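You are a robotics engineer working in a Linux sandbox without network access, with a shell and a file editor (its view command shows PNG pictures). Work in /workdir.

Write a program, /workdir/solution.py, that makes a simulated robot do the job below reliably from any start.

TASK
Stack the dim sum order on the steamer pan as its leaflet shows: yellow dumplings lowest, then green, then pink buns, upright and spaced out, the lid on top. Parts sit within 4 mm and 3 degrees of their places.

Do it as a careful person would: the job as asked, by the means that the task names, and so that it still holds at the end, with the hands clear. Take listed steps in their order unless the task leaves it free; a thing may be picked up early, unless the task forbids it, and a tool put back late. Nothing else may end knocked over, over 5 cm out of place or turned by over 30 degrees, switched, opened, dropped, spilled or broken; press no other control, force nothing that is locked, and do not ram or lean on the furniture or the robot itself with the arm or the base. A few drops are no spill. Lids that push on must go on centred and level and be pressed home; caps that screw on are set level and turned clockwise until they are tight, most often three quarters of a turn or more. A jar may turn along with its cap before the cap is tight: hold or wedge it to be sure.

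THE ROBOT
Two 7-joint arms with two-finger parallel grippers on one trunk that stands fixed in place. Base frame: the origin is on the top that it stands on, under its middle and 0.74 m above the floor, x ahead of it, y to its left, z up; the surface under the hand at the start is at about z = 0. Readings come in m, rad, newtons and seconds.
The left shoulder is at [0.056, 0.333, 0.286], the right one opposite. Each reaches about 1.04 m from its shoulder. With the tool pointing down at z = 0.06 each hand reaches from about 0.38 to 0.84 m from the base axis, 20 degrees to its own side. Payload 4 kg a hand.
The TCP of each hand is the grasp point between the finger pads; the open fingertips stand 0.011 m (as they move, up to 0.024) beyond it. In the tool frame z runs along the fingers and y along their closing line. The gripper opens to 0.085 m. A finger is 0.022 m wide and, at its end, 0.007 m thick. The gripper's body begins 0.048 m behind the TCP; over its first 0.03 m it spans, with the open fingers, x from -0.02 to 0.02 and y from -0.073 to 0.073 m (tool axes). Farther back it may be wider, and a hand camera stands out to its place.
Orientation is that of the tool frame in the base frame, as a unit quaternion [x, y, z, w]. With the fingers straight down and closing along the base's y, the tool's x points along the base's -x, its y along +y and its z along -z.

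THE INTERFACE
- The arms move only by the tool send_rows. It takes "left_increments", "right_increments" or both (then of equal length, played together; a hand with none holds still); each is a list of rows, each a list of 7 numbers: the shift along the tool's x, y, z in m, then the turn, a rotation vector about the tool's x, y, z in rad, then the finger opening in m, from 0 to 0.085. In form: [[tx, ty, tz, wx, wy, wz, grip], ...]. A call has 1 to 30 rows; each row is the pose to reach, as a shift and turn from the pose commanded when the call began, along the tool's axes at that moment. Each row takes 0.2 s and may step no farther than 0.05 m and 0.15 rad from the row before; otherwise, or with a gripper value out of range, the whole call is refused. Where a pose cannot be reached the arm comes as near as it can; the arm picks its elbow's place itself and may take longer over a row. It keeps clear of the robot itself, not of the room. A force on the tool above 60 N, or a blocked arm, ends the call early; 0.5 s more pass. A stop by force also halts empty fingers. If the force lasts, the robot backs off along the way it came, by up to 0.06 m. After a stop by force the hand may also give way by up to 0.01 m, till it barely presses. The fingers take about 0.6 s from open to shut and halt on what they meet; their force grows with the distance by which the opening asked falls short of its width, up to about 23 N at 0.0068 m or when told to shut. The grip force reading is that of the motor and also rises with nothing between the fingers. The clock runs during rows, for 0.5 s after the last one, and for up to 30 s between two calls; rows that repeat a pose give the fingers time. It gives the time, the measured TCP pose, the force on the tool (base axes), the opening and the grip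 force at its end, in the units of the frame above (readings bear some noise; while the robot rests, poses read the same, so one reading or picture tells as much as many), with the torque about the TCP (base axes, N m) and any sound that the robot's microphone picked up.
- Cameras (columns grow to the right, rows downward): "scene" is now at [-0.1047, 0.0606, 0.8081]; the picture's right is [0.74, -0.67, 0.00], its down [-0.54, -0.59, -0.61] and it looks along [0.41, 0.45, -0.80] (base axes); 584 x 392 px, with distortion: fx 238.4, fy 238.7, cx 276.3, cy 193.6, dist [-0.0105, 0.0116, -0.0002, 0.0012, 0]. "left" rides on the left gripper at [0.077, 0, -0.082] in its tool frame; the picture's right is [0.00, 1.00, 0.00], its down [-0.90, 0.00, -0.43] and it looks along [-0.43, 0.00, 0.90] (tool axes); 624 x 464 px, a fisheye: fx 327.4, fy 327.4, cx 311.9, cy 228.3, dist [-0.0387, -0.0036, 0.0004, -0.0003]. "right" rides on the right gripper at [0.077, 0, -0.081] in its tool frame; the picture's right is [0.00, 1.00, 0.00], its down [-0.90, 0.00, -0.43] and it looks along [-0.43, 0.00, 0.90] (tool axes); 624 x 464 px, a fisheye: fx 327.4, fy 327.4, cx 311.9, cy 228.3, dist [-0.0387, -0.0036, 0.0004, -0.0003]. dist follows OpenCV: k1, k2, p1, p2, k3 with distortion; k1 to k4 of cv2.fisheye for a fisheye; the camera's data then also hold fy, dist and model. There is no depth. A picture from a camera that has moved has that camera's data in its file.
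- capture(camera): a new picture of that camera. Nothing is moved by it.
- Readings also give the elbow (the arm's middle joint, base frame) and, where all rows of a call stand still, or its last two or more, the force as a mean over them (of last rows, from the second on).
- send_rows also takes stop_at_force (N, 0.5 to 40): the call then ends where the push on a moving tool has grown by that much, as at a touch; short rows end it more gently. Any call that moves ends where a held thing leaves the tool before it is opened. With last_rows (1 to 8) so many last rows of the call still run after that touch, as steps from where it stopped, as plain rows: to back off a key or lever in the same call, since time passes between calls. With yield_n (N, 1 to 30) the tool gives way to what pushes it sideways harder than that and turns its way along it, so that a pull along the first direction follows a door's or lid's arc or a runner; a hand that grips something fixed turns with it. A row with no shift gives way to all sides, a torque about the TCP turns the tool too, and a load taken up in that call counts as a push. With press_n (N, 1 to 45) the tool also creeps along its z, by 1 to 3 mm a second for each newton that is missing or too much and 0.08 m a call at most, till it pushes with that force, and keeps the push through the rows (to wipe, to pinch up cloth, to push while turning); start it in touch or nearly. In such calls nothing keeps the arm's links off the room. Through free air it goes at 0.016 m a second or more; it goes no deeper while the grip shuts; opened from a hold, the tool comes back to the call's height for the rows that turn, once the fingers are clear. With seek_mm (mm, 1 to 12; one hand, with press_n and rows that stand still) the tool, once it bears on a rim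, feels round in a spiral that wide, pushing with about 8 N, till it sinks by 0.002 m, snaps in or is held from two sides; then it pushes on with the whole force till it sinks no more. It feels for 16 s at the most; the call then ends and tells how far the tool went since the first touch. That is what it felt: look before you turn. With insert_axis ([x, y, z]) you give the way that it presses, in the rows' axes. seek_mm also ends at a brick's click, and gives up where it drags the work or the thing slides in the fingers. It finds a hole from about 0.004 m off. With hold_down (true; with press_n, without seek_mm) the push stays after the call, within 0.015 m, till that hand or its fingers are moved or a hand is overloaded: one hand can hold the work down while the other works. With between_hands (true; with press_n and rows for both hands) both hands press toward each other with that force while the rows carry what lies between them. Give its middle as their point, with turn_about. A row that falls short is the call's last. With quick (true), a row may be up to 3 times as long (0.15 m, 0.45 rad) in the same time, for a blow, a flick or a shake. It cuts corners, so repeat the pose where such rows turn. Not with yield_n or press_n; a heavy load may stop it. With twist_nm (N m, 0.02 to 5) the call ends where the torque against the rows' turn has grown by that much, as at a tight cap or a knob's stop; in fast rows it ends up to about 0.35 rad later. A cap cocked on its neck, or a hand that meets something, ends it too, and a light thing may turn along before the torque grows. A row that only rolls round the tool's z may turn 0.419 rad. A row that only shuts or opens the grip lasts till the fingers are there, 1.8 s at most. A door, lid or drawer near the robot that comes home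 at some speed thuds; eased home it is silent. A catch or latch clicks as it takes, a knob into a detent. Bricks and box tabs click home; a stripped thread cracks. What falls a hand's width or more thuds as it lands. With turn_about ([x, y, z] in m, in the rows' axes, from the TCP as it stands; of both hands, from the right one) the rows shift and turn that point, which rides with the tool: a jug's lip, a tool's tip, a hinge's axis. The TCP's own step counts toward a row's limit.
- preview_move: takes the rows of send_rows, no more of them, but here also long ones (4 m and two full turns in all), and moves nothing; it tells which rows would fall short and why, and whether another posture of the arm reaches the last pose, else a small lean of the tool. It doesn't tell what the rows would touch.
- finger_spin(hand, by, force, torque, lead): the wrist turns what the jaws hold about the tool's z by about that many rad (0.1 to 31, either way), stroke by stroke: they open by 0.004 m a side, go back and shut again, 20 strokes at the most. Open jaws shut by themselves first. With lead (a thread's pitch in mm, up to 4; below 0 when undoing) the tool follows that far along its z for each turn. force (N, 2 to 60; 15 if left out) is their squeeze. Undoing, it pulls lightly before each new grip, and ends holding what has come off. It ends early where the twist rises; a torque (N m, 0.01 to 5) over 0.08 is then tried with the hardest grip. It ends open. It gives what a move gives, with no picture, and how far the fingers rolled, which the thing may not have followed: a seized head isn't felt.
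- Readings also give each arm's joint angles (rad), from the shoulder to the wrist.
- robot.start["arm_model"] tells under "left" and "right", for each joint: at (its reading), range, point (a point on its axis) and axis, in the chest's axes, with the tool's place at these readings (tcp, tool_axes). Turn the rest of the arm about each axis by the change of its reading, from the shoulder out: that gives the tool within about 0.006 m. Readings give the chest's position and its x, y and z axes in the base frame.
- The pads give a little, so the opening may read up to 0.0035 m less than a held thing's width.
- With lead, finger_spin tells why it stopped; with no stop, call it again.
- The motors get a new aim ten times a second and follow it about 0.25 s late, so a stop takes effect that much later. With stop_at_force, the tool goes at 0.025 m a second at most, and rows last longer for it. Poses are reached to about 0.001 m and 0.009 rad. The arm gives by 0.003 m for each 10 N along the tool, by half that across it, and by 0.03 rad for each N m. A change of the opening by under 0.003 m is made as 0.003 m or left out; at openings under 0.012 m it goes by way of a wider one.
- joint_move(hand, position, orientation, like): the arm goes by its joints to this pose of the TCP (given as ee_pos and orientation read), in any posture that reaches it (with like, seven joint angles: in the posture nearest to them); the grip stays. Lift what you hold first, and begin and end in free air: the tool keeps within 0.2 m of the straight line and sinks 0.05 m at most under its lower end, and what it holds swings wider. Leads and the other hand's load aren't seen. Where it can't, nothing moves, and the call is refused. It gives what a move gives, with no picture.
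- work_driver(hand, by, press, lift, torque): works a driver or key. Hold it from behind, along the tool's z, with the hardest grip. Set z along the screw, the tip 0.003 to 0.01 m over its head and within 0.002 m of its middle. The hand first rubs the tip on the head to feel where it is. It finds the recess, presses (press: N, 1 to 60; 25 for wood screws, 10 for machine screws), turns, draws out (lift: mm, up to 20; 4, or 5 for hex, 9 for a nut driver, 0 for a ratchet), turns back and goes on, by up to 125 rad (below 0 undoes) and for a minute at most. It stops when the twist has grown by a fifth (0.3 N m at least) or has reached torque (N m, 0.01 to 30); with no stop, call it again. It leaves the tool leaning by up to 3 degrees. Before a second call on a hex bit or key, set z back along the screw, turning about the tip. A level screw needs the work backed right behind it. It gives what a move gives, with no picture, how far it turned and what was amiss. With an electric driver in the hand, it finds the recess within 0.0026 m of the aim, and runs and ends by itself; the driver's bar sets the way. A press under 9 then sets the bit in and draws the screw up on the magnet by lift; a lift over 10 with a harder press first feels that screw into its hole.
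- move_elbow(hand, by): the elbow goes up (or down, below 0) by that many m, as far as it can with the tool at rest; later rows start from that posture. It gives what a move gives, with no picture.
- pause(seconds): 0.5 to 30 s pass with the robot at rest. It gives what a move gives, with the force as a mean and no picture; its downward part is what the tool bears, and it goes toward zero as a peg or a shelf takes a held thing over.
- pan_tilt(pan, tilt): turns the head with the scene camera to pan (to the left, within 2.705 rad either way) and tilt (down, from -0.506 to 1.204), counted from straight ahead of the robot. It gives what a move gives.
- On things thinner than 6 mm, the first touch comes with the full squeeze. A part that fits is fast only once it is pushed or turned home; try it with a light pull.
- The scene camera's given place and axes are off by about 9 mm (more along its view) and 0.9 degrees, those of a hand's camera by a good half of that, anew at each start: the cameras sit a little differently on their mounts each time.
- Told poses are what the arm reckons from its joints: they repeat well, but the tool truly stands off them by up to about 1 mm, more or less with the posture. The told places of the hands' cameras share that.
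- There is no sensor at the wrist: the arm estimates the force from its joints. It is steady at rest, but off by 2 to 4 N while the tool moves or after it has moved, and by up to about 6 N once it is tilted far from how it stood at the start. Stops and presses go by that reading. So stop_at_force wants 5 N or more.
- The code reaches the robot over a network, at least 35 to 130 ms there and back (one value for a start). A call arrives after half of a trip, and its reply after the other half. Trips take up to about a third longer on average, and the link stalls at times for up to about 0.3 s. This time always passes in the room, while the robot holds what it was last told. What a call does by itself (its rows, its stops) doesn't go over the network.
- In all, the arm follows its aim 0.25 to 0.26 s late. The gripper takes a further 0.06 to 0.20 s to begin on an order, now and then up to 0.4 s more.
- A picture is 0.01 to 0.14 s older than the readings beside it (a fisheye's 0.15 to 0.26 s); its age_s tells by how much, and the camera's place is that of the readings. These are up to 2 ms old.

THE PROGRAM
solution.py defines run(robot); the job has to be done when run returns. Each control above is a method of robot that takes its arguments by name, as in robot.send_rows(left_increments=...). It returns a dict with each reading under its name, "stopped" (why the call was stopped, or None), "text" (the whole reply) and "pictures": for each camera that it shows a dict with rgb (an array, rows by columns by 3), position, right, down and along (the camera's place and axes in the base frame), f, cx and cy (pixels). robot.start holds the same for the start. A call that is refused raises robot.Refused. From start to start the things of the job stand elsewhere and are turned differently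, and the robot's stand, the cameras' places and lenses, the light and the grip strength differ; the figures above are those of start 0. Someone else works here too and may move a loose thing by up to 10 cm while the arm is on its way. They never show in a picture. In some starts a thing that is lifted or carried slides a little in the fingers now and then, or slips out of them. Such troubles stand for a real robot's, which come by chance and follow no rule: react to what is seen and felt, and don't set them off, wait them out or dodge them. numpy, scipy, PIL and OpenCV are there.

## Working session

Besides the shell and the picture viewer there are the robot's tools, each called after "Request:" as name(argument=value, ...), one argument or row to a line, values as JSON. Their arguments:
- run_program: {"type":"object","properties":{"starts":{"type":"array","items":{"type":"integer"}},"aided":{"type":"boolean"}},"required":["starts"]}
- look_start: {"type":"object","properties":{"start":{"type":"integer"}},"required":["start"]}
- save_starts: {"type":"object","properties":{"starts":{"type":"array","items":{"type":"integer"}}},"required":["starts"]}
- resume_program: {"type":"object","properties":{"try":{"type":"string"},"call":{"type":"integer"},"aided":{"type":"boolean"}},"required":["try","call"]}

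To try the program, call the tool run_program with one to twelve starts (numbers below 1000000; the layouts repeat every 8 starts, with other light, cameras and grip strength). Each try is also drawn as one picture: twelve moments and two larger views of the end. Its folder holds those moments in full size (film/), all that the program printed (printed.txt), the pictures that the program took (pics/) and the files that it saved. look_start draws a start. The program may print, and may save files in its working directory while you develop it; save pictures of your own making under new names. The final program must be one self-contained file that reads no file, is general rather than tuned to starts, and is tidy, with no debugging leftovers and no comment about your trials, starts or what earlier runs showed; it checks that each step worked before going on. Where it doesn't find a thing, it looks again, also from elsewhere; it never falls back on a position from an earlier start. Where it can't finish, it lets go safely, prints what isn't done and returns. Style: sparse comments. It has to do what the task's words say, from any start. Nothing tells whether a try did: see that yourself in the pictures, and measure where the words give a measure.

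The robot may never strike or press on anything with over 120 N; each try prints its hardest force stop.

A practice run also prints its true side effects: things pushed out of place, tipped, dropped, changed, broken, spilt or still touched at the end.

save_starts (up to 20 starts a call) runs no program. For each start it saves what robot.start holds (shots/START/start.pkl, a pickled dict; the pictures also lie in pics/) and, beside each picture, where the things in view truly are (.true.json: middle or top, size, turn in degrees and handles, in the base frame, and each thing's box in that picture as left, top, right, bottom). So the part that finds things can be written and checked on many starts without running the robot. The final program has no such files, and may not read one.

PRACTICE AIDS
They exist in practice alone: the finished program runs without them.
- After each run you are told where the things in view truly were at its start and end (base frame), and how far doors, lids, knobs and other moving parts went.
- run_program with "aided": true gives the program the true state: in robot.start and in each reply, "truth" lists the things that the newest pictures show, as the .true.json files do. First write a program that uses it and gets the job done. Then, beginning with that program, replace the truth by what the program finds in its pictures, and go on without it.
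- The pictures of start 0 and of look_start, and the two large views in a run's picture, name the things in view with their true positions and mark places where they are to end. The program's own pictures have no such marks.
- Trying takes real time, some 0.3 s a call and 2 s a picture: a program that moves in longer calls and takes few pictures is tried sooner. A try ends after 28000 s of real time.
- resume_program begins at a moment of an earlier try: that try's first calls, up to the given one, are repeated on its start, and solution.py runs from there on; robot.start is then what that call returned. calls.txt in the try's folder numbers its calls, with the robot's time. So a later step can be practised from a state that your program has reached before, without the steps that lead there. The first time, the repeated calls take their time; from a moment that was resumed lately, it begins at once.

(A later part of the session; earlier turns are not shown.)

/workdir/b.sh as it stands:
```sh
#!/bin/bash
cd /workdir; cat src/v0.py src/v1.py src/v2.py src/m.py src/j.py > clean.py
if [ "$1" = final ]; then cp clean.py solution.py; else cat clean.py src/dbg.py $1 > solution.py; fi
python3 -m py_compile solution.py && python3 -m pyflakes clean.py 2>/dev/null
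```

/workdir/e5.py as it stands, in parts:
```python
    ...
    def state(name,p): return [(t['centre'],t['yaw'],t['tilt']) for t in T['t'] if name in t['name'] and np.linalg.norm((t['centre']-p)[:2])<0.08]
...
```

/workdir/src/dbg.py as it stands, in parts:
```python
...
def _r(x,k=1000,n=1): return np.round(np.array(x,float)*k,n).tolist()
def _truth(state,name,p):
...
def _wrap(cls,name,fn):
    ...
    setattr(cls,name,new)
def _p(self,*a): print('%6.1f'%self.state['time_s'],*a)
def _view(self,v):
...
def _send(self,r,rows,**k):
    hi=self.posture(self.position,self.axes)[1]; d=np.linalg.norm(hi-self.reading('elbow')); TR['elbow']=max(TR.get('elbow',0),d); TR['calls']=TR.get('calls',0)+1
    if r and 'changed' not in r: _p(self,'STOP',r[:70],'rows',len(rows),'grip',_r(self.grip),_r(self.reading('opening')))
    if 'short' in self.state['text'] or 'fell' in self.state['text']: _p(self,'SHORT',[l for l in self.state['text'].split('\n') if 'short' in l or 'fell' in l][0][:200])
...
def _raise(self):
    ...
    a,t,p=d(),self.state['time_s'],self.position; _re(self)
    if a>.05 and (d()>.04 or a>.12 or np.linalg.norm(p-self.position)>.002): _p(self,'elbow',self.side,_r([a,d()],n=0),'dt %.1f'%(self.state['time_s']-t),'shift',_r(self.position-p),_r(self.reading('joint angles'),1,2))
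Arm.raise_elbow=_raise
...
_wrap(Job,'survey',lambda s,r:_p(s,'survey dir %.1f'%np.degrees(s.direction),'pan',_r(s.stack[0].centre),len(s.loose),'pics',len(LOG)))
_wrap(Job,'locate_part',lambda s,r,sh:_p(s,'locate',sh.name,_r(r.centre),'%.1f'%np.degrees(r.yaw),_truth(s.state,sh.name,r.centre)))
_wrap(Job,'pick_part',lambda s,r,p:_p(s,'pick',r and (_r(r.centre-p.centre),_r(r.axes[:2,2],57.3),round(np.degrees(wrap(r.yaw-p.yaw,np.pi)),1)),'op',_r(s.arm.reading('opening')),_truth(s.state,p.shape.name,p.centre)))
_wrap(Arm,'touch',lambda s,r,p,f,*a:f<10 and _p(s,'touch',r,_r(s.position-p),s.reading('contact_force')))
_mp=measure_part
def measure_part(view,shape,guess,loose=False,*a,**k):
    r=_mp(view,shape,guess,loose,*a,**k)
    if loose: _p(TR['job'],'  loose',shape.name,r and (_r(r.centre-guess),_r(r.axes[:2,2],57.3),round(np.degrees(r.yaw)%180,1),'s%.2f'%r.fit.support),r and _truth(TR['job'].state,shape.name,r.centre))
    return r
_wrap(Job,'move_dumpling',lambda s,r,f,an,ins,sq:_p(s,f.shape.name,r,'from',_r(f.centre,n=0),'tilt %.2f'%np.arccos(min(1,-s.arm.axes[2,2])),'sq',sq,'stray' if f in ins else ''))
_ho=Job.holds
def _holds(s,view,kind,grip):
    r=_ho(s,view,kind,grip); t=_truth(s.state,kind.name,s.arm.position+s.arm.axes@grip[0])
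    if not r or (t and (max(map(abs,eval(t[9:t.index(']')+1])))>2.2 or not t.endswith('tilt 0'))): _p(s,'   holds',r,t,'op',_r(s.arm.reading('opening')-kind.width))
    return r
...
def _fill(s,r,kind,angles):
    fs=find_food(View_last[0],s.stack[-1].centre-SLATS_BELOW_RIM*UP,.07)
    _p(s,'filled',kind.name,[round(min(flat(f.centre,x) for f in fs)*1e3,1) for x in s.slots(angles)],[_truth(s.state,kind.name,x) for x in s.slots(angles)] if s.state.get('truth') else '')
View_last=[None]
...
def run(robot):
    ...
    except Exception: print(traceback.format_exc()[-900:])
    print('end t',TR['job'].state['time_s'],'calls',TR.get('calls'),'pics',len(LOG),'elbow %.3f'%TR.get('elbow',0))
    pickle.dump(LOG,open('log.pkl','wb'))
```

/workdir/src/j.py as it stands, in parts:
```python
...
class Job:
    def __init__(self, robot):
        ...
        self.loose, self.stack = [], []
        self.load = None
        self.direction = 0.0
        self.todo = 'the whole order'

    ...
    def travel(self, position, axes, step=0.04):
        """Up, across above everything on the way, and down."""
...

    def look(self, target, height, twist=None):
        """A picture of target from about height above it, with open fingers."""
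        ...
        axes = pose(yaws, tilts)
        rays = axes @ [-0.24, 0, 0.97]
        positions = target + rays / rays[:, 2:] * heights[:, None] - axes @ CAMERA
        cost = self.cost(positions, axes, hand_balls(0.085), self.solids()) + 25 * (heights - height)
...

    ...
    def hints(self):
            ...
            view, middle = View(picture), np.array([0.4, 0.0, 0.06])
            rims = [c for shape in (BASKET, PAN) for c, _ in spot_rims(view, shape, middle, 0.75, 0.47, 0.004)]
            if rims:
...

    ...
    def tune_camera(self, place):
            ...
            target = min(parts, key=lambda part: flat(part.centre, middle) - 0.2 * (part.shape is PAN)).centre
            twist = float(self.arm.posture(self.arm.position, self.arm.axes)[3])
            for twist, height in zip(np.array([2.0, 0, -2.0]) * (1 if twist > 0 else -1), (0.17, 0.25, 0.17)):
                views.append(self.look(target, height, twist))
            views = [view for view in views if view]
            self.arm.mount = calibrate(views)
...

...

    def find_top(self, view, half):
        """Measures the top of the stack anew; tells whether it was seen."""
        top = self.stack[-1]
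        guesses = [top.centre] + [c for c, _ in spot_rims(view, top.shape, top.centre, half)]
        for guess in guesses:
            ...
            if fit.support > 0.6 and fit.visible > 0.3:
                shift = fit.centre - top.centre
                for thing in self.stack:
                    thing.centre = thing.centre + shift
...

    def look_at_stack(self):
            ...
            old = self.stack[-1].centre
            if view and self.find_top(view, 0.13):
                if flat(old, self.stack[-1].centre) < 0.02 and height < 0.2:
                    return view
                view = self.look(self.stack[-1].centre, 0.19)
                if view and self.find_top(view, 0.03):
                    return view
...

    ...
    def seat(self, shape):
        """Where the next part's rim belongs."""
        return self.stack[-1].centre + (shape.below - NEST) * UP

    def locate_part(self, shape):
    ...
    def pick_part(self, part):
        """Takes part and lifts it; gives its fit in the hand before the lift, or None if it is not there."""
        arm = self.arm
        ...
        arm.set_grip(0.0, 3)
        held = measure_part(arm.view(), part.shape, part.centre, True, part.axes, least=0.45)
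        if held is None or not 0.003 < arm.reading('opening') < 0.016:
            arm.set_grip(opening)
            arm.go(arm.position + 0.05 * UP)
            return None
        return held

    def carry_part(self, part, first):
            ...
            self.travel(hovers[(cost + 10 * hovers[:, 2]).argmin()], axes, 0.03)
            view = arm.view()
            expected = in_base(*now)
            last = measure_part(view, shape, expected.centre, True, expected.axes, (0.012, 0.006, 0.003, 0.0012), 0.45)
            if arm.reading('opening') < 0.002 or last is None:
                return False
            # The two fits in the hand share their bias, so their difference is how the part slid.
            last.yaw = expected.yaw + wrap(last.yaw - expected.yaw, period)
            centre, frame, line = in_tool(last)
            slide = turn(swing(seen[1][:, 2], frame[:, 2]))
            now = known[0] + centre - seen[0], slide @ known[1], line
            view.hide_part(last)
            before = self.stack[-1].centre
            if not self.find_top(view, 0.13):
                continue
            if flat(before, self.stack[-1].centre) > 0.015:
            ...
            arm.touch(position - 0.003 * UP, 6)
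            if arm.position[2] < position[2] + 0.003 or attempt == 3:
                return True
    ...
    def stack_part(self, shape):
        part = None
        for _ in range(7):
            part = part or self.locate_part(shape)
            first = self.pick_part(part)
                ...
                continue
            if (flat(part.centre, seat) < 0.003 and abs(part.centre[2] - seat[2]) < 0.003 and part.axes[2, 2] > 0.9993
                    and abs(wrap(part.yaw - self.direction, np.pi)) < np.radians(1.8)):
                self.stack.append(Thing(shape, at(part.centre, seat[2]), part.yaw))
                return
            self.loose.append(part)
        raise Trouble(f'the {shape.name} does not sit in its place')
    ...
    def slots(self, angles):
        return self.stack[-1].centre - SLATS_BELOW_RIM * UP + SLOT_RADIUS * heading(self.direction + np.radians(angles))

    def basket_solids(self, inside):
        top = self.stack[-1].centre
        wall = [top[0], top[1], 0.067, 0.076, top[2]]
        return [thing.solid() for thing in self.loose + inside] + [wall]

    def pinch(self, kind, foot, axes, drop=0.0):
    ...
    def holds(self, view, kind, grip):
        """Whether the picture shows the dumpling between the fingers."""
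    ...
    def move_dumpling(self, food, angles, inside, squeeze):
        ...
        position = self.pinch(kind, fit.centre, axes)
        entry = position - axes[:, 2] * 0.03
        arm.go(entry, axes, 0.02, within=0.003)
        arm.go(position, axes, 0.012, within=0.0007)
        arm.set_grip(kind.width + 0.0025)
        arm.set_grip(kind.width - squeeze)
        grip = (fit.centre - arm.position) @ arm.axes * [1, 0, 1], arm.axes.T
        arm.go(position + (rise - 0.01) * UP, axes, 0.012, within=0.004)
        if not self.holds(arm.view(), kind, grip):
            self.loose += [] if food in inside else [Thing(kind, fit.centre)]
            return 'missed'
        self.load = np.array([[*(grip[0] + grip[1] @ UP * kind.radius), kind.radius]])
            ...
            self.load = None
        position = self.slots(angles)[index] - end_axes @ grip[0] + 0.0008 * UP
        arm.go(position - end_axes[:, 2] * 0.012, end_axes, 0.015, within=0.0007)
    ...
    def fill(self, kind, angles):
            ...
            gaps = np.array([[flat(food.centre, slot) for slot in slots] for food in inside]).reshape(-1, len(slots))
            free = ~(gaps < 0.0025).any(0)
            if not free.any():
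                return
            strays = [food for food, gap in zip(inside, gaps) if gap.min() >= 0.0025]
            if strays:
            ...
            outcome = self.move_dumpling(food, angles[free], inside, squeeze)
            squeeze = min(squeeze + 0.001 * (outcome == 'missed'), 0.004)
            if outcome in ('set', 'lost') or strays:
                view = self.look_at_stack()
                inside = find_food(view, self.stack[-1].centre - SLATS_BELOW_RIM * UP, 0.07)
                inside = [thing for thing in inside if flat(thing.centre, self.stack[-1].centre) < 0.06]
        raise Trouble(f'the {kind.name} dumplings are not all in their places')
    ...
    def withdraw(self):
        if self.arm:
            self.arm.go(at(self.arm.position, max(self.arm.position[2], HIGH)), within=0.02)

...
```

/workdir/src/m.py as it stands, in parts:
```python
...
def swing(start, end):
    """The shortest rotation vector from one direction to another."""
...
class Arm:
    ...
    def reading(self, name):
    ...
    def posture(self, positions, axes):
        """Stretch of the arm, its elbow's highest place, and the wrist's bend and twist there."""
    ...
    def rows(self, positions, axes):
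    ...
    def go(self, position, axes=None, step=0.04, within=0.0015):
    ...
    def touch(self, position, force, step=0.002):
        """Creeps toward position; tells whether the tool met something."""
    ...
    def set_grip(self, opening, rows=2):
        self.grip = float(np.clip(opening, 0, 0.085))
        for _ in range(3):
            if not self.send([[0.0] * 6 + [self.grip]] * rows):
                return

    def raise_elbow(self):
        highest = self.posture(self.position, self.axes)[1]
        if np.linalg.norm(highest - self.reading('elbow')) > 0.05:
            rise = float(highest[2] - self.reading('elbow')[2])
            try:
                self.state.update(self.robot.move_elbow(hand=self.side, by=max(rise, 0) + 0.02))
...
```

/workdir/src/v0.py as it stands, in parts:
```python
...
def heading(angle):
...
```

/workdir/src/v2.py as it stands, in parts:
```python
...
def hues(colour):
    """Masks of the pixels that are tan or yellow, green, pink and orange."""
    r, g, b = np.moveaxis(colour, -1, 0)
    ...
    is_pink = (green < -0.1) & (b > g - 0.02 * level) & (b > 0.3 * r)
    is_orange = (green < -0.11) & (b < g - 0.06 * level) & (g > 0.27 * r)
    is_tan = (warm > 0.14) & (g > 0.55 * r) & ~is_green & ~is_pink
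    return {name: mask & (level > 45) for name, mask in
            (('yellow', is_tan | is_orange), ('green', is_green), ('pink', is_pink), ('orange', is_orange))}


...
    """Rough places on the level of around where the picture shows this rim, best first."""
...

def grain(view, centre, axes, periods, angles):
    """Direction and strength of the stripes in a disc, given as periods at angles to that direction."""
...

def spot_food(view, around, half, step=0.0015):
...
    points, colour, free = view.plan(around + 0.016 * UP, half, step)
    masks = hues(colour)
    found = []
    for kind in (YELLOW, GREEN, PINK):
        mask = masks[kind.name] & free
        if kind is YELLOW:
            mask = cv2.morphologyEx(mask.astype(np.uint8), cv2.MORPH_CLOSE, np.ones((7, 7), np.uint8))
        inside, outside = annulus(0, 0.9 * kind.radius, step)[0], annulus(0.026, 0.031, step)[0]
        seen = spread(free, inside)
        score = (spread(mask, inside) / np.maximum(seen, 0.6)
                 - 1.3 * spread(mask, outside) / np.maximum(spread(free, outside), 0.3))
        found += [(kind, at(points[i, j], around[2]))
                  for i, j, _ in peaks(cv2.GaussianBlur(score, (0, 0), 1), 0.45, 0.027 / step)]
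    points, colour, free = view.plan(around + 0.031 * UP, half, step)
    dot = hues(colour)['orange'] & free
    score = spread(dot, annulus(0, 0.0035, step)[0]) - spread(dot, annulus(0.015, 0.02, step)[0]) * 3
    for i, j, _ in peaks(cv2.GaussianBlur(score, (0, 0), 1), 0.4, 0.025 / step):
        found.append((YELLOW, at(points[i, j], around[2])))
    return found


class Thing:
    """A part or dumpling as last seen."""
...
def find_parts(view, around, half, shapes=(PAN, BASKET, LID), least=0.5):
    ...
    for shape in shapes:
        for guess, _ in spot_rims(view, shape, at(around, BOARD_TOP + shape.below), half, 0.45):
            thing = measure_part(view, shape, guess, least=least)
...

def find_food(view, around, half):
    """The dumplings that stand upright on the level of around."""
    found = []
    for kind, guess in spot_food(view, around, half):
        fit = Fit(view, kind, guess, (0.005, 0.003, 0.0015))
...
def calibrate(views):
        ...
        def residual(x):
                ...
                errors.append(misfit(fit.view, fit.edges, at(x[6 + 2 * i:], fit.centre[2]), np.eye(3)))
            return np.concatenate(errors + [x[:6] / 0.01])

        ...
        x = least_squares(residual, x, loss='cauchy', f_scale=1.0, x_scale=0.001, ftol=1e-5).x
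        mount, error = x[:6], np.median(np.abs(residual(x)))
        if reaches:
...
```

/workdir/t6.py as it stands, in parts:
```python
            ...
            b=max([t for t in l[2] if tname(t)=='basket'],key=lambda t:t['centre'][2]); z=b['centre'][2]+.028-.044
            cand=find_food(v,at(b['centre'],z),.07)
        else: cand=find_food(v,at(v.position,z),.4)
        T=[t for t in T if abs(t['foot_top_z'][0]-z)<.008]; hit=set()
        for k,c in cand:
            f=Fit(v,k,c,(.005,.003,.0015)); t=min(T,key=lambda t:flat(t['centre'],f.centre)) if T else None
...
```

View /workdir/v/a.png

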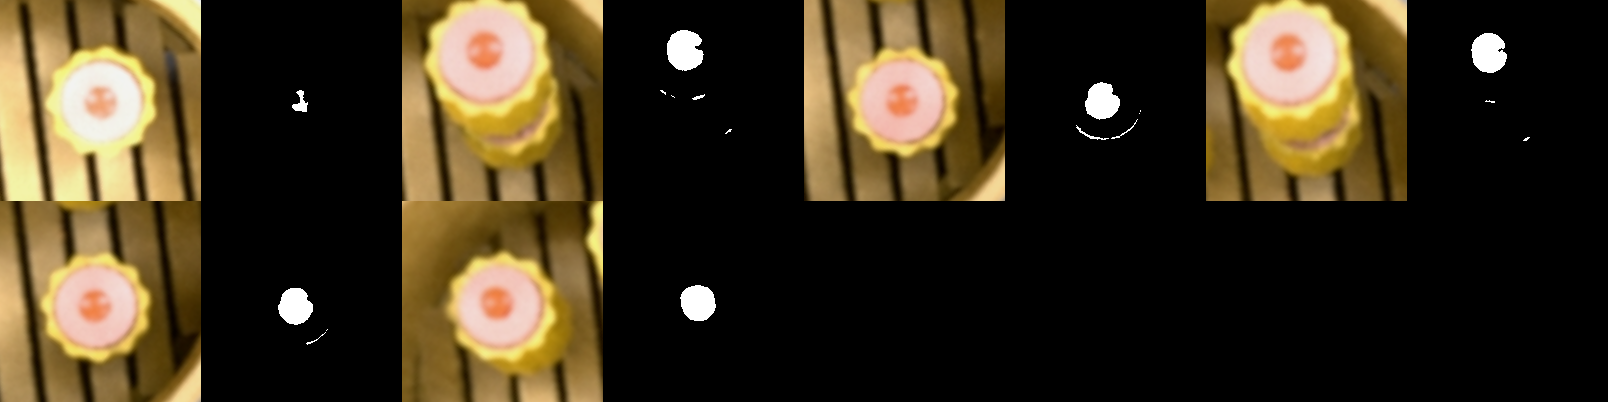

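```bash
cd /workdir; python3 - <<'E'
s=open('src/v2.py').read()
a=s.index('def spot_rims'); b=s.index('def grain')
s=s[:a]+'''def roundness(colour, free, step, circles):
    """For each place in a plan, how much of these circles about it shows as an edge: 0 to 1."""
    level = cv2.GaussianBlur(colour.max(2), (0, 0), 3) + 30
    score = 0
    for radius, _, channel, sign in circles:
        image = cv2.GaussianBlur((colour @ np.atleast_2d(channel).mean(0)).astype(np.float32), (0, 0), 1)
        gy, gx = np.gradient(image) / level
        weight = free / (np.hypot(gx, gy) + 0.01)
        band, x, y = annulus(radius - 0.75 * step, radius + 0.75 * step, step)
        fall = -sign * (spread(gx * weight, band * x) + spread(gy * weight, band * y))
        score = score + fall / np.maximum(spread(free, band), 0.6) / len(circles)
    return score


def spot_rims(view, shape, around, half, least=0.4, step=0.002):
    """Rough places on the level of around where the picture shows this rim, best first."""
    points, colour, free = view.plan(around, half + 0.09, step)
    disc = annulus(0, 0.065, step)[0]
    tan = spread(hues(colour)['yellow'] & free, disc) / np.maximum(spread(free, disc), 0.1)
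    score = roundness(colour, free, step, shape.circles) * (tan < 0.35 if shape is PAN else tan > 0.2)
    score *= np.abs(points - around).max(2) <= half
    return [points[i, j] for i, j, _ in peaks(score, least, 0.06 / step)]


'''+s[b:]
a=s.index('def spot_food'); b=s.index('class Thing')
s=s[:a]+'''def spot_food(view, around, half, step=0.0015):
    """Rough places (kind, foot) of what looks like dumplings on the level of around."""
    points, colour, free = view.plan(around + 0.029 * UP, half, step)
    score = roundness(colour, free, step, [(0.0123, 0, FILLING, 1)])
    found = [(YELLOW, at(points[i, j], around[2])) for i, j, _ in peaks(score, 0.5, 0.02 / step)]
    points, colour, free = view.plan(around + 0.014 * UP, half, step)
    masks = hues(colour)
    for kind in (YELLOW, GREEN, PINK):
        mask = masks[kind.name] & free
        inside, outside = annulus(0, 0.9 * kind.radius, step)[0], annulus(0.026, 0.031, step)[0]
        score = (spread(mask, inside) / np.maximum(spread(free, inside), 0.6)
                 - spread(mask, outside) / np.maximum(spread(free, outside), 0.3))
        if kind is not YELLOW:
            edge = roundness(colour, free, step, [(kind.radius, 0, kind.bodies[0][0], 1)])
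            score = np.maximum(score, edge * (spread(mask, inside) > 0.1))
        found += [(kind, at(points[i, j], around[2]))
                  for i, j, _ in peaks(cv2.GaussianBlur(score, (0, 0), 1), 0.45, 0.027 / step)]
    return found


'''+s[b:]
s=s.replace('''"""Masks of the pixels that are tan or yellow, green, pink and orange."""''','''"""Masks of the pixels that are tan or yellow, green and pink."""''')
s=s.replace("""    is_orange = (green < -0.11) & (b < g - 0.06 * level) & (g > 0.27 * r)
""","").replace("""    return {name: mask & (level > 45) for name, mask in
            (('yellow', is_tan | is_orange), ('green', is_green), ('pink', is_pink), ('orange', is_orange))}""","""    return {name: mask & (level > 45) for name, mask in (('yellow', is_tan), ('green', is_green), ('pink', is_pink))}""")
s=s.replace("for guess, _ in spot_rims(","for guess in spot_rims(")
s=s.replace("errors + [x[:6] / 0.01])","errors + [np.tile(x[:6] / 0.012, 200)])")
s=s.replace("mount, error = x[:6], np.median(np.abs(residual(x)))","mount, error = x[:6], np.median(np.abs(residual(x)[:-1200]))")
s=s.replace("""def find_food(view, around, half):""","""def find_food(view, around, half, guesses=()):""").replace("in spot_food(view, around, half):","in [*guesses, *spot_food(view, around, half)]:")
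open('src/v2.py','w').write(s)

s=open('src/m.py').read()
s=s.replace("self.reading('elbow')) > 0.05","self.reading('elbow')) > 0.07")
open('src/m.py','w').write(s)

s=open('src/j.py').read()
s=s.replace("def look(self, target, height, twist=None):","def look(self, target, height, twist=None, aside=0.0):").replace("rays = axes @ [-0.24, 0, 0.97]","rays = axes @ [-0.24, aside, 0.97]")
s=s.replace("""        positions = target + rays / rays[:, 2:]""","""        positions = target + rays / rays[:, 2:]""")
s=s.replace("for c, _ in spot_rims(view, shape, middle","for c in spot_rims(view, shape, middle").replace("[top.centre] + [c for c, _ in spot_rims(view, top.shape, top.centre, half)]","[top.centre] + spot_rims(view, top.shape, top.centre, half)")
s=s.replace("""            twist = float(self.arm.posture(self.arm.position, self.arm.axes)[3])
            for twist, height in zip(np.array([2.0, 0, -2.0]) * (1 if twist > 0 else -1), (0.17, 0.25, 0.17)):
                views.append(self.look(target, height, twist))
""","""            way = 1 if self.arm.posture(self.arm.position, self.arm.axes)[3] > 0 else -1
            for height, twist, aside in ((0.16, 1.9, 0), (0.22, 0, 0.6), (0.22, 0, -0.6), (0.16, -1.9, 0)):
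                views.append(self.look(target, height, way * twist, aside))
""")
s=s.replace("""                shift = fit.centre - top.centre
""","""                shift = (fit.centre - top.centre) * (trust if flat(fit.centre, top.centre) < 0.0025 else 1)
""").replace("def find_top(self, view, half):","def find_top(self, view, half, trust=0.3):")
s=s.replace("if view and self.find_top(view, 0.13):\n                if flat(old","if view and self.find_top(view, 0.13, 0.6):\n                if flat(old").replace("self.find_top(view, 0.03):","self.find_top(view, 0.03, 0.6):")
s=s.replace("""        return self.stack[-1].centre + (shape.below - NEST) * UP
""","""        top = self.stack[-1].centre
        inward = at(self.stack[0].centre - top, 0)
        return top + inward * min(1, 0.001 / (np.linalg.norm(inward) + 1e-9)) + (shape.below - NEST) * UP
""").replace('''"""Where the next part's rim belongs."""''','''"""Where the next part's rim belongs: on the top one, as near the pan's axis as the nesting allows."""''')
s=s.replace("""        held = measure_part(arm.view(), part.shape, part.centre, True, part.axes, least=0.45)
        if held is None or not 0.003 < arm.reading('opening') < 0.016:
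            arm.set_grip(opening)
            arm.go(arm.position + 0.05 * UP)
            return None
        return held
""","""        view = arm.view()
        resting, held = (measure_part(view, part.shape, part.centre, loose, part.axes, least=0.45)
                         for loose in (False, True))
        if not (resting and held and 0.003 < arm.reading('opening') < 0.016):
            arm.set_grip(opening)
            arm.go(arm.position + 0.05 * UP)
            return None
        self.origin = arm.position, arm.axes, opening
        turned = wrap(resting.yaw - part.yaw, np.pi / 2)
        part.centre = arm.position + turn(turned * UP) @ (part.centre - arm.position)
        part.yaw += turned
        held.yaw = part.yaw + wrap(held.yaw - part.yaw, np.pi / 2)
        return held
""").replace('''"""Takes part and lifts it; gives its fit in the hand before the lift, or None if it is not there."""''','''"""Pinches part; gives its fit as seen in the hand, or None if it is not there."""''')
s=s.replace("""            now = known[0] + centre - seen[0], slide @ known[1], line
""","""            now = known[0] + centre - seen[0], slide @ known[1], turn(swing(seen[2], line)) @ known[2]
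""")
s=s.replace("position[2] + 0.003 or attempt == 3","position[2] + 0.0045 or attempt == 3")
s=s.replace("""                self.load = None
                self.arm.set_grip(0.022""","""                self.load = self.origin = None
                self.arm.set_grip(0.022""")
s=s.replace("""        for _ in range(7):
            part = part or""","""        for attempt in range(8):
            part = part or""")
s=s.replace("""            if (flat(part.centre, seat) < 0.003 and abs(part.centre[2] - seat[2]) < 0.003 and part.axes[2, 2] > 0.9993
                    and abs(wrap(part.yaw - self.direction, np.pi)) < np.radians(1.8)):
                self.stack.append(Thing(shape, at(part.centre, seat[2]), part.yaw))
                return
""","""            if abs(part.centre[2] - seat[2]) < 0.0035 and part.axes[2, 2] > np.cos(0.04):
                part = measure_part(view, shape, at(part.centre, seat[2])) or part
                slack = 1 + 0.1 * attempt
                if (flat(part.centre, self.stack[0].centre) < min(0.0023 * slack, 0.0035)
                        and abs(wrap(part.yaw - self.direction, np.pi)) < np.radians(1.5 * slack)):
                    self.stack.append(part)
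                    return
""")
s=s.replace("""        return self.stack[-1].centre - SLATS_BELOW_RIM * UP + SLOT_RADIUS * heading(self.direction + np.radians(angles))
""","""        middle = at((self.stack[0].centre + self.stack[-1].centre) / 2, self.stack[-1].centre[2] - SLATS_BELOW_RIM)
        return middle + SLOT_RADIUS * heading(self.direction + np.radians(angles))
""")
s=s.replace("""        arm.go(entry, axes, 0.02, within=0.003)
""","""        arm.go(entry, axes, 0.02, within=0.003)
        check = Fit(arm.view(), kind, fit.centre, (0.005, 0.003, 0.0015))
        if check.support < 0.42 or flat(check.centre, fit.centre) > 0.004:
            arm.go(entry + 0.03 * UP, within=0.004)
            self.loose += [] if food in inside else [Thing(kind, fit.centre)]
            return 'moved'
""").replace("entry = position - axes[:, 2] * 0.03\n","entry = position - axes[:, 2] * (kind.height + 0.002)\n")
s=s.replace("""        grip = (fit.centre - arm.position)""","""        self.origin = position, axes, kind.width + 0.012
        grip = (fit.centre - arm.position)""")
s=s.replace("""            self.loose += [] if food in inside else [Thing(kind, fit.centre)]
            return 'missed'""","""            self.loose += [] if food in inside else [Thing(kind, fit.centre)]
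            return 'missed'""")
a=s.index("        try:\n            for _ in range(3):\n                slot ="); b=s.index("        position = self.slots(angles)[index] - end_axes")
s=s[:a]+"""        for _ in range(3):
            slot = self.slots(angles)[index]
            self.travel(slot - end_axes @ grip[0] + 0.068 * UP, end_axes, 0.03)
            view = arm.view()
            if not self.holds(view, kind, grip):
                return 'lost'
            if self.find_top(view, 0.13) and flat(slot, self.slots(angles)[index]) < 0.005:
                break
"""+s[b:]
s=s.replace("""            squeeze = min(squeeze""","""            self.load = self.origin = None
            squeeze = min(squeeze""")
s=s.replace("0.0025).any(0)","0.0023).any(0)").replace("gap.min() >= 0.0025","gap.min() >= 0.0023")
s=s.replace("""                inside = find_food(view, self.stack[-1].centre - SLATS_BELOW_RIM * UP, 0.07)
""","""                guesses = [(kind, slot) for slot in self.slots(angles)]
                inside = find_food(view, self.stack[-1].centre - SLATS_BELOW_RIM * UP, 0.07, guesses)
""")
s=s.replace("        self.load = None\n        self.direction","        self.load = self.origin = None\n        self.direction")
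s=s.replace("""        if self.arm:
            self.arm.go(""","""        \"\"\"Puts back what the hand still holds and raises it.\"\"\"
        if self.origin:
            position, axes, opening = self.origin
            self.travel(position + 0.03 * UP, axes, 0.025)
            self.arm.touch(position, 6)
            self.arm.set_grip(opening)
        if self.arm:
            self.arm.go(""")
open('src/j.py','w').write(s)

s=open('src/dbg.py').read()
s=s.replace("    if loose: _p(","    if loose and (r is None or np.linalg.norm(r.centre-guess)>.003 or r.axes[2,2]<.9992): _p(")
s=s.replace("round(np.degrees(r.yaw)%180,1)","round(float(np.degrees(r.yaw)%180),1)")
import re
s=s.replace(s[s.index("_wrap(Job,'pick_part'"):s.index("_wrap(Arm,'touch'")],"""_wrap(Job,'pick_part',lambda s,r,p:r is None and _p(s,'pick failed',p.shape.name))
_wrap(Job,'stack_part',lambda s,r,sh:_p(s,'STACKED',sh.name,_r(s.stack[-1].centre-s.stack[0].centre),'%.1f'%np.degrees(wrap(s.stack[-1].yaw-s.direction,np.pi)),_truth(s.state,sh.name,s.stack[-1].centre)))
""")
s=s.replace("lambda s,r,p,f,*a:f<10 and","lambda s,r,p,f,*a:f<10 and s.position[2]-p[2]>.0055 and")
s=s.replace("    if r and 'changed' not in r:","    if r and 'changed' not in r and not ('held thing' in r and not any(rows[0][:6])):")
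s=s.replace("a>.05 and (d()>.04 or a>.12 or","a>.07 and (d()>.07 or a>.13 or")
s=s.replace("or not t.endswith('tilt 0')","or int(t.split()[-1])>3")
s=s.replace("[_truth(s.state,kind.name,x) for x in s.slots(angles)]","[_truth(s.state,kind.name,x)[9:].split(' yaw')[0] for x in s.slots(angles)]")
s=s.replace("_wrap(Job,'move_dumpling',lambda s,r,f,an,ins,sq:_p(","_wrap(Job,'move_dumpling',lambda s,r,f,an,ins,sq:(r!='set' or f in ins) and _p(")
s=s.replace("_wrap(Job,'locate_part',lambda s,r,sh:_p(s,'locate',sh.name,_r(r.centre),'%.1f'%np.degrees(r.yaw),_truth(s.state,sh.name,r.centre)))\n","")
s=s.replace("[round(min(flat(f.centre,x) for f in fs)*1e3,1) for","[round(min([flat(f.centre,x) for f in fs]+[.099])*1e3,1) for")
s=s.replace("print('end t',","open('notes.txt','w').write('\\n'.join(OUT)+'\\n'); print('end t',").replace("def _p(self,*a): print('%6.1f'%self.state['time_s'],*a)","OUT=[]\ndef _p(self,*a): OUT.append(' '.join(map(str,('%6.1f'%self.state['time_s'],*a))))")
open('src/dbg.py','w').write(s)
E
./b.sh; sed -i 's/for k,c in cand/for k,c in cand/; s/cand=find_food/cand=spot_food/' t6.py; python3 t6.py | cut -c1-250;  python3 -c "
exec(open('vis.py').read())
L=rl('011_start8')
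for i in (13,17,23,27): print([(f.shape.name,f.centre.round(3).tolist()) for f in find_food(vw(L[i]),np.array([.561,.501,.057]),.07)])
"
```

```text
8 ('green', False) 35 err [0.8 1.3 1.5] sup [0.84 0.96 0.99] crown [0.8 0.9 1. ] tipped []
8 ('green', True) 3 err [0.3 0.5 0.6] sup [0.99 0.99 1.  ] crown [1. 1. 1.] tipped []
8 ('pink', False) 50 err [0.7 1.2 2.5] sup [0.71 0.87 0.98] crown [0. 0. 0.] tipped []
8 ('pink', True) 6 err [1.  1.2 1.3] sup [0.96 0.96 1.  ] crown [0. 0. 0.] tipped []
8 ('yellow', False) 58 err [0.7 1.2 4.7] sup [0.18 0.81 0.88] crown [0.12 0.74 0.88] tipped []
8 ('yellow', True) 10 err [0.5 0.7 0.8] sup [0.68 0.7  0.73] crown [0.9  0.9  0.91] tipped []
 miss []
 false [(1, 'yellow', 0.44, 0.47, 274, 0.48), (6, 'yellow', 0.41, 1.0, 347, 0.41), (6, 'yellow', 0.36, 1.0, 311, 0.46), (7, 'yellow', 0.36, 0.66, 650, 0.5), (20, 'yellow', 0.36, 1.0, 100, 0.43), (38, 'yellow', 0.41, 0.47, 165, 0.9), (38, 'pink', 0.46
10 ('green', False) 33 err [1.4 1.8 2. ] sup [0.88 0.96 1.  ] crown [0.94 0.98 1.  ] tipped []
10 ('green', True) 6 err [0.9 1.  1. ] sup [0.93 0.93 0.98] crown [1. 1. 1.] tipped []
10 ('pink', False) 48 err [1.1 1.6 1.9] sup [0.85 0.9  0.98] crown [0. 0. 0.] tipped []
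10 ('yellow', False) 81 err [1.3 1.6 2.4] sup [0.67 0.77 0.88] crown [0.53 0.74 0.88] tipped [[0.34, 0.18, 0.73, 180.0], [0.45, 0.28, 0.82, 180.0], [0.47, 0.35, 0.94, 180.0]]
10 ('yellow', True) 5 err [1.5 1.7 1.7] sup [0.85 0.85 0.86] crown [0.94 0.94 0.96] tipped []
 miss []
 false [(8, 'yellow', 0.35, 1.0, 32, 0.57), (8, 'green', 0.44, 0.53, 423, 0.36), (13, 'yellow', 0.35, 1.0, 24, 0.41), (20, 'yellow', 0.39, 0.53, 22, 0.56), (26, 'yellow', 0.47, 0.41, 8, 0.48), (44, 'yellow', 0.47, 0.39, 186, 0.71), (67, 'pink', 0.4, 
33 ('green', False) 27 err [1.  1.2 1.4] sup [0.93 0.96 1.  ] crown [1. 1. 1.] tipped []
33 ('pink', False) 30 err [0.9 1.4 1.8] sup [0.94 0.95 0.98] crown [0. 0. 0.] tipped []
33 ('yellow', False) 57 err [0.9 1.4 1.6] sup [0.77 0.85 0.89] crown [0.74 0.86 0.9 ] tipped []
33 ('yellow', True) 6 err [0.7 1.  1.2] sup [0.65 0.7  0.79] crown [0.87 0.87 0.9 ] tipped []
 miss []
 false [(0, 'yellow', 0.39, 1.0, 378, 0.41), (1, 'yellow', 0.38, 1.0, 231, 0.46), (2, 'yellow', 0.42, 0.45, 429, 0.43), (6, 'yellow', 0.47, 1.0, 501, 0.56), (7, 'yellow', 0.4, 0.52, 46, 0.53), (26, 'yellow', 0.4, 0.54, 247, 0.47), (32, 'yellow', 0.36
[('yellow', [0.582, 0.473, 0.057])]
[]
[('yellow', [0.588, 0.522, 0.057])]
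[('yellow', [0.587, 0.524, 0.057]), ('yellow', [0.533, 0.481, 0.057])]
```

```bash
cd /workdir && cat b.sh && wc -l src/*.py solution.py && cat src/v0.py src/v1.py
```

```text
#!/bin/bash
cd /workdir; cat src/v0.py src/v1.py src/v2.py src/m.py src/j.py > clean.py
if [ "$1" = final ]; then cp clean.py solution.py; else cat clean.py src/dbg.py $1 > solution.py; fi
python3 -m py_compile solution.py && python3 -m pyflakes clean.py 2>/dev/null
    71 src/dbg.py
   540 src/j.py
   173 src/m.py
   132 src/v0.py
    99 src/v1.py
   210 src/v2.py
  1225 solution.py
  2450 total
import cv2
import numpy as np
from scipy.ndimage import gaussian_filter1d, map_coordinates
from scipy.optimize import least_squares
from scipy.spatial.transform import Rotation

UP = np.array([0.0, 0.0, 1.0])


def wrap(angle, period=2 * np.pi):
    return (angle + period / 2) % period - period / 2


def heading(angle):
    angle = np.asarray(angle, float)
    return np.stack([np.cos(angle), np.sin(angle), np.zeros_like(angle)], -1)


def bearing(vector):
    return float(np.arctan2(vector[1], vector[0]))


def flat(a, b):
    return float(np.hypot(a[0] - b[0], a[1] - b[1]))


def at(point, z):
    return np.array([point[0], point[1], z], float)


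def turn(vector):
    return Rotation.from_rotvec(vector).as_matrix()


class View:
    """A picture, with its camera's model and the part of it that the gripper leaves free."""

    def __init__(self, picture, gain=None, mount=None):
        self.picture = picture
        rgb = np.asarray(picture['rgb'], np.float32)
        self.gain = self.grey_balance(rgb) if gain is None else gain
        self.rgb = np.minimum(rgb * self.gain, 255 * self.gain.min()).astype(np.float32)
        self.fisheye = picture.get('model') == 'fisheye'
        self.dist = np.array([*picture.get('dist', []), 0, 0, 0, 0, 0], float)
        self.focal = np.array([picture['f'], picture.get('fy', picture['f'])])
        self.middle = np.array([picture['cx'], picture['cy']])
        self.free = np.ones(rgb.shape[:2], np.uint8)
        if self.fisheye:
            v, u = np.indices(self.free.shape)
            self.free[np.hypot(u - self.middle[0], v - self.middle[1]) > 0.97 * self.focal[0]] = 0
        self.set_mount(np.zeros(6) if mount is None else mount)

    @staticmethod
    def grey_balance(rgb):
        pixels = cv2.blur(rgb, (5, 5))[::4, ::4].reshape(-1, 3)
        pixels = pixels[(pixels.min(1) > 45) & (pixels.max(1) < 240)]
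        gain = np.ones(3, np.float32)
        for spread in (0.3, 0.15, 0.08):
            scaled = pixels * gain
            grey = pixels[np.ptp(scaled, axis=1) < spread * scaled.max(1)]
            if len(grey) > 100:
                gain = np.median(grey.mean(1, keepdims=True) / grey, axis=0)
        return gain.astype(np.float32)

    def set_mount(self, mount):
        axes = np.column_stack([self.picture[k] for k in ('right', 'down', 'along')])
        self.position = np.asarray(self.picture['position']) + axes @ mount[:3]
        self.axes = axes @ turn(mount[3:])

    def project(self, points):
        x, y, z = np.moveaxis((points - self.position) @ self.axes, -1, 0)
        k = self.dist
        if self.fisheye:
            r = np.hypot(x, y) + 1e-12
            t = np.minimum(np.arctan2(r, z), 1.5)
            s = t * np.polyval([k[3], k[2], k[1], k[0], 1], t * t) / r
            u, v = x * s, y * s
        else:
            x, y = x / np.maximum(z, 1e-3), y / np.maximum(z, 1e-3)
            q = np.minimum(x * x + y * y, 4)
            s = np.polyval([k[4], k[1], k[0], 1], q)
            u = x * s + 2 * k[2] * x * y + k[3] * (q + 2 * x * x)
            v = y * s + 2 * k[3] * x * y + k[2] * (q + 2 * y * y)
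        return np.stack([u, v], -1) * self.focal + self.middle

    def rays(self, pixels):
        m = (np.asarray(pixels, float) - self.middle) / self.focal
        r = np.linalg.norm(m, axis=-1, keepdims=True) + 1e-12
        k = self.dist
        terms = [k[3], k[2], k[1], k[0], 1] if self.fisheye else [k[4], k[1], k[0], 1]
        t = r
        for _ in range(6):
            t = r / np.polyval(terms, t * t)
        t = t if self.fisheye else np.arctan(t)
        return np.concatenate([m / r * np.sin(t), np.cos(t)], -1) @ self.axes.T

    def on_plane(self, pixels, z):
        ray = self.rays(pixels)
        return self.position + ray * (z - self.position[2]) / np.minimum(ray[..., 2:], -1e-3)

    def read(self, pixels):
        grid = np.asarray(pixels, np.float32).reshape(pixels.shape[0], -1, 2)
        colour = cv2.remap(self.rgb, grid, None, cv2.INTER_LINEAR, borderMode=cv2.BORDER_REPLICATE)
        free = cv2.remap(self.free, grid, None, cv2.INTER_NEAREST)
        return colour.reshape(*pixels.shape[:-1], 3), free.reshape(pixels.shape[:-1]) > 0

    def sample(self, points):
        return self.read(self.project(points))

    def plan(self, centre, half, step):
        """The picture as seen from above on the level of centre: rows run along y, columns along x."""
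        ticks = np.arange(-round(half / step), round(half / step) + 1) * step
        points = centre + np.stack([*np.meshgrid(ticks, ticks), np.zeros((len(ticks),) * 2)], -1)
        return (points, *self.sample(points))

    def hide_fingers(self, position, axes, opening):
        gap = opening / 2
        tip = 0.025 - 0.012 * (opening / 0.085) ** 2
        for side in (1, -1):
            for sections in (((tip, gap, gap + 0.008, 0.012), (tip - 0.04, gap, gap + 0.015, 0.013)),
                             ((tip - 0.04, gap, gap + 0.02, 0.015), (-0.055, gap / 2, 0.05 + gap / 2, 0.02))):
                corners = [[x, side * y, z] for z, inner, outer, width in sections
                           for x in (-width, width) for y in np.linspace(inner, outer, 4)]
                pixels = self.project(position + np.array(corners) @ axes.T).astype(np.int32)
                cv2.fillConvexPoly(self.free, cv2.convexHull(pixels), 0)
        self.free = cv2.erode(self.free, np.ones((7, 7), np.uint8))

    def hide_part(self, part):
        ring = (part.shape.radius + 0.002) * heading(np.linspace(0, 2 * np.pi, 48))
        local = np.concatenate([ring, ring - part.shape.below * UP])
        pixels = self.project(part.centre + local @ part.axes.T).astype(np.int32)
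        cv2.fillConvexPoly(self.free, cv2.convexHull(pixels), 0)


# Weights of red, green and blue that fall across an edge, from the thing to what is behind it.
LIGHT = np.array([0.5, 0.5, 0.0])
BAMBOO = np.array([[1.0, 0.0, -0.75], LIGHT])
YELLOWNESS = np.array([0.3, 0.3, -1.0])
GREENNESS = np.array([-0.625, 1.0, -0.375])
FILLING = np.array([0.2, -0.9, 0.8])


class Rim:
    """A round part that reaches below and above its rim, with the rim's edges (radius, rise, channel, sign)."""

    def __init__(self, name, below, above, *circles):
        self.name, self.below, self.above, self.circles = name, below, above, circles
        self.radius = circles[0][0]

    def contours(self, view, centre, axes):
        out = heading(np.linspace(0, 2 * np.pi, 120, endpoint=False))
        for radius, rise, channel, sign in self.circles:
            local = radius * out + rise * UP
            points = centre + local @ axes.T
            tangent = view.project(points + 1e-3 * np.cross(UP, out) @ axes.T) - view.project(points)
            yield local, sign * tangent[:, ::-1] * [-1, 1] / np.linalg.norm(tangent, axis=1, keepdims=True), channel


class Dumpling:
    """A round body of this least width: its outline, then its top marks, each a channel and a profile (r, z in mm)."""

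    def __init__(self, name, width, *bodies):
        self.name, self.width = name, width
        out = heading(np.linspace(0, 2 * np.pi, 72, endpoint=False))
        self.bodies = [(channel, np.concatenate([r * out + z * UP for r, z in profile]) / 1000)
                       for channel, profile in bodies]
        self.radius, _, self.height = self.bodies[0][1].max(0)

    def contours(self, view, centre, axes):
        for channel, skin in self.bodies:
            count = 48 if skin.max(0)[0] > 0.01 else 20
            normal = heading(np.linspace(0, 2 * np.pi, count, endpoint=False))[:, :2]
            yield skin[np.argmax(normal @ view.project(centre + skin @ axes.T).T, axis=1)], normal, channel


def trace(view, shape, centre, axes, reach):
    """Edges near the shape's contours: model points, pixels, normals, and how many points lay in view."""
    found, visible, total = [], [], 0
    for index, (local, normal, channel) in enumerate(shape.contours(view, centre, axes)):
        points = centre + local @ axes.T
        pixels = view.project(points)
        span = np.maximum(reach * view.focal[0] / np.linalg.norm(points - view.position, axis=1), 2.0)
        steps = np.arange(-np.ceil(span.max()) - 3, np.ceil(span.max()) + 3.1, 0.5)
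        colour, free = view.read(pixels[:, None] + steps[:, None] * normal[:, None])
        level = colour.max(2).mean(1, keepdims=True) + 30
        fall = (-2 * gaussian_filter1d(colour @ np.atleast_2d(channel).T, 2.0, axis=1, order=1)).max(2) / level
        near = np.abs(steps) <= span[:, None]
        peak = (fall >= np.roll(fall, 1, 1)) & (fall > np.roll(fall, -1, 1)) & near & free
        score = np.where(peak, np.minimum(fall, 0.06) * (1 - 0.5 * np.abs(steps) / span[:, None]), 0)
        rows, best = np.arange(len(points)), np.clip(score.argmax(1), 1, len(steps) - 2)
        a, b, c = (fall[rows, best + i] for i in (-1, 0, 1))
        offset = steps[best] + 0.25 * (a - c) / np.minimum(a - 2 * b + c, -1e-9)
        seen = free[:, np.abs(steps) <= 2].all(1)
        good = seen & peak[rows, best] & (b > 0.008)
        found.append(np.column_stack([local, pixels + offset[:, None] * normal, normal, 0 * b + index])[good])
        visible.append(seen.sum())
        total += len(seen)
    return np.concatenate(found), np.array(visible), total


def misfit(view, edges, centre, axes):
    return np.sum((view.project(centre + edges[:, :3] @ axes.T) - edges[:, 3:5]) * edges[:, 5:7], axis=1)


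class Fit:
    """The place of a shape in one picture. With loose, its height and lean are found as well."""

    def __init__(self, view, shape, centre, reaches=(0.004, 0.002, 0.0012), axes=np.eye(3), loose=False):
        self.view, self.shape, self.centre, self.axes = view, shape, np.array(centre, float), axes
        self.support = self.marks = self.visible = 0.0
        for reach in reaches:
            self.edges, visible, total = trace(view, shape, self.centre, self.axes, reach)
            if len(self.edges) < 12:
                self.support = self.marks = 0.0
                return
            scale = view.focal[0] / np.linalg.norm(self.centre - view.position)
            start = np.zeros(5 if loose else 2)
            x = least_squares(self.residual, start, loss='cauchy', f_scale=max(0.5, 0.3 * reach * scale),
                              xtol=1e-3, ftol=1e-4).x
            self.centre, self.axes = self.moved(x)
            close = np.abs(misfit(view, self.edges, self.centre, self.axes)) < max(1.0, 0.0009 * scale)
            self.support, self.visible = close.sum() / visible.sum(), visible.sum() / total
            self.marks = np.sum(close & (self.edges[:, 7] > 0)) / max(visible[1:].sum(), 10)
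        self.edges = self.edges[close]

    def moved(self, x):
        x = np.append(x, np.zeros(5 - len(x)))
        return self.centre + x[:3] / 1000, turn([x[3] / 100, x[4] / 100, 0]) @ self.axes

    def residual(self, x):
        return np.append(misfit(self.view, self.edges, *self.moved(x)), 0.1 * x[2:])
```

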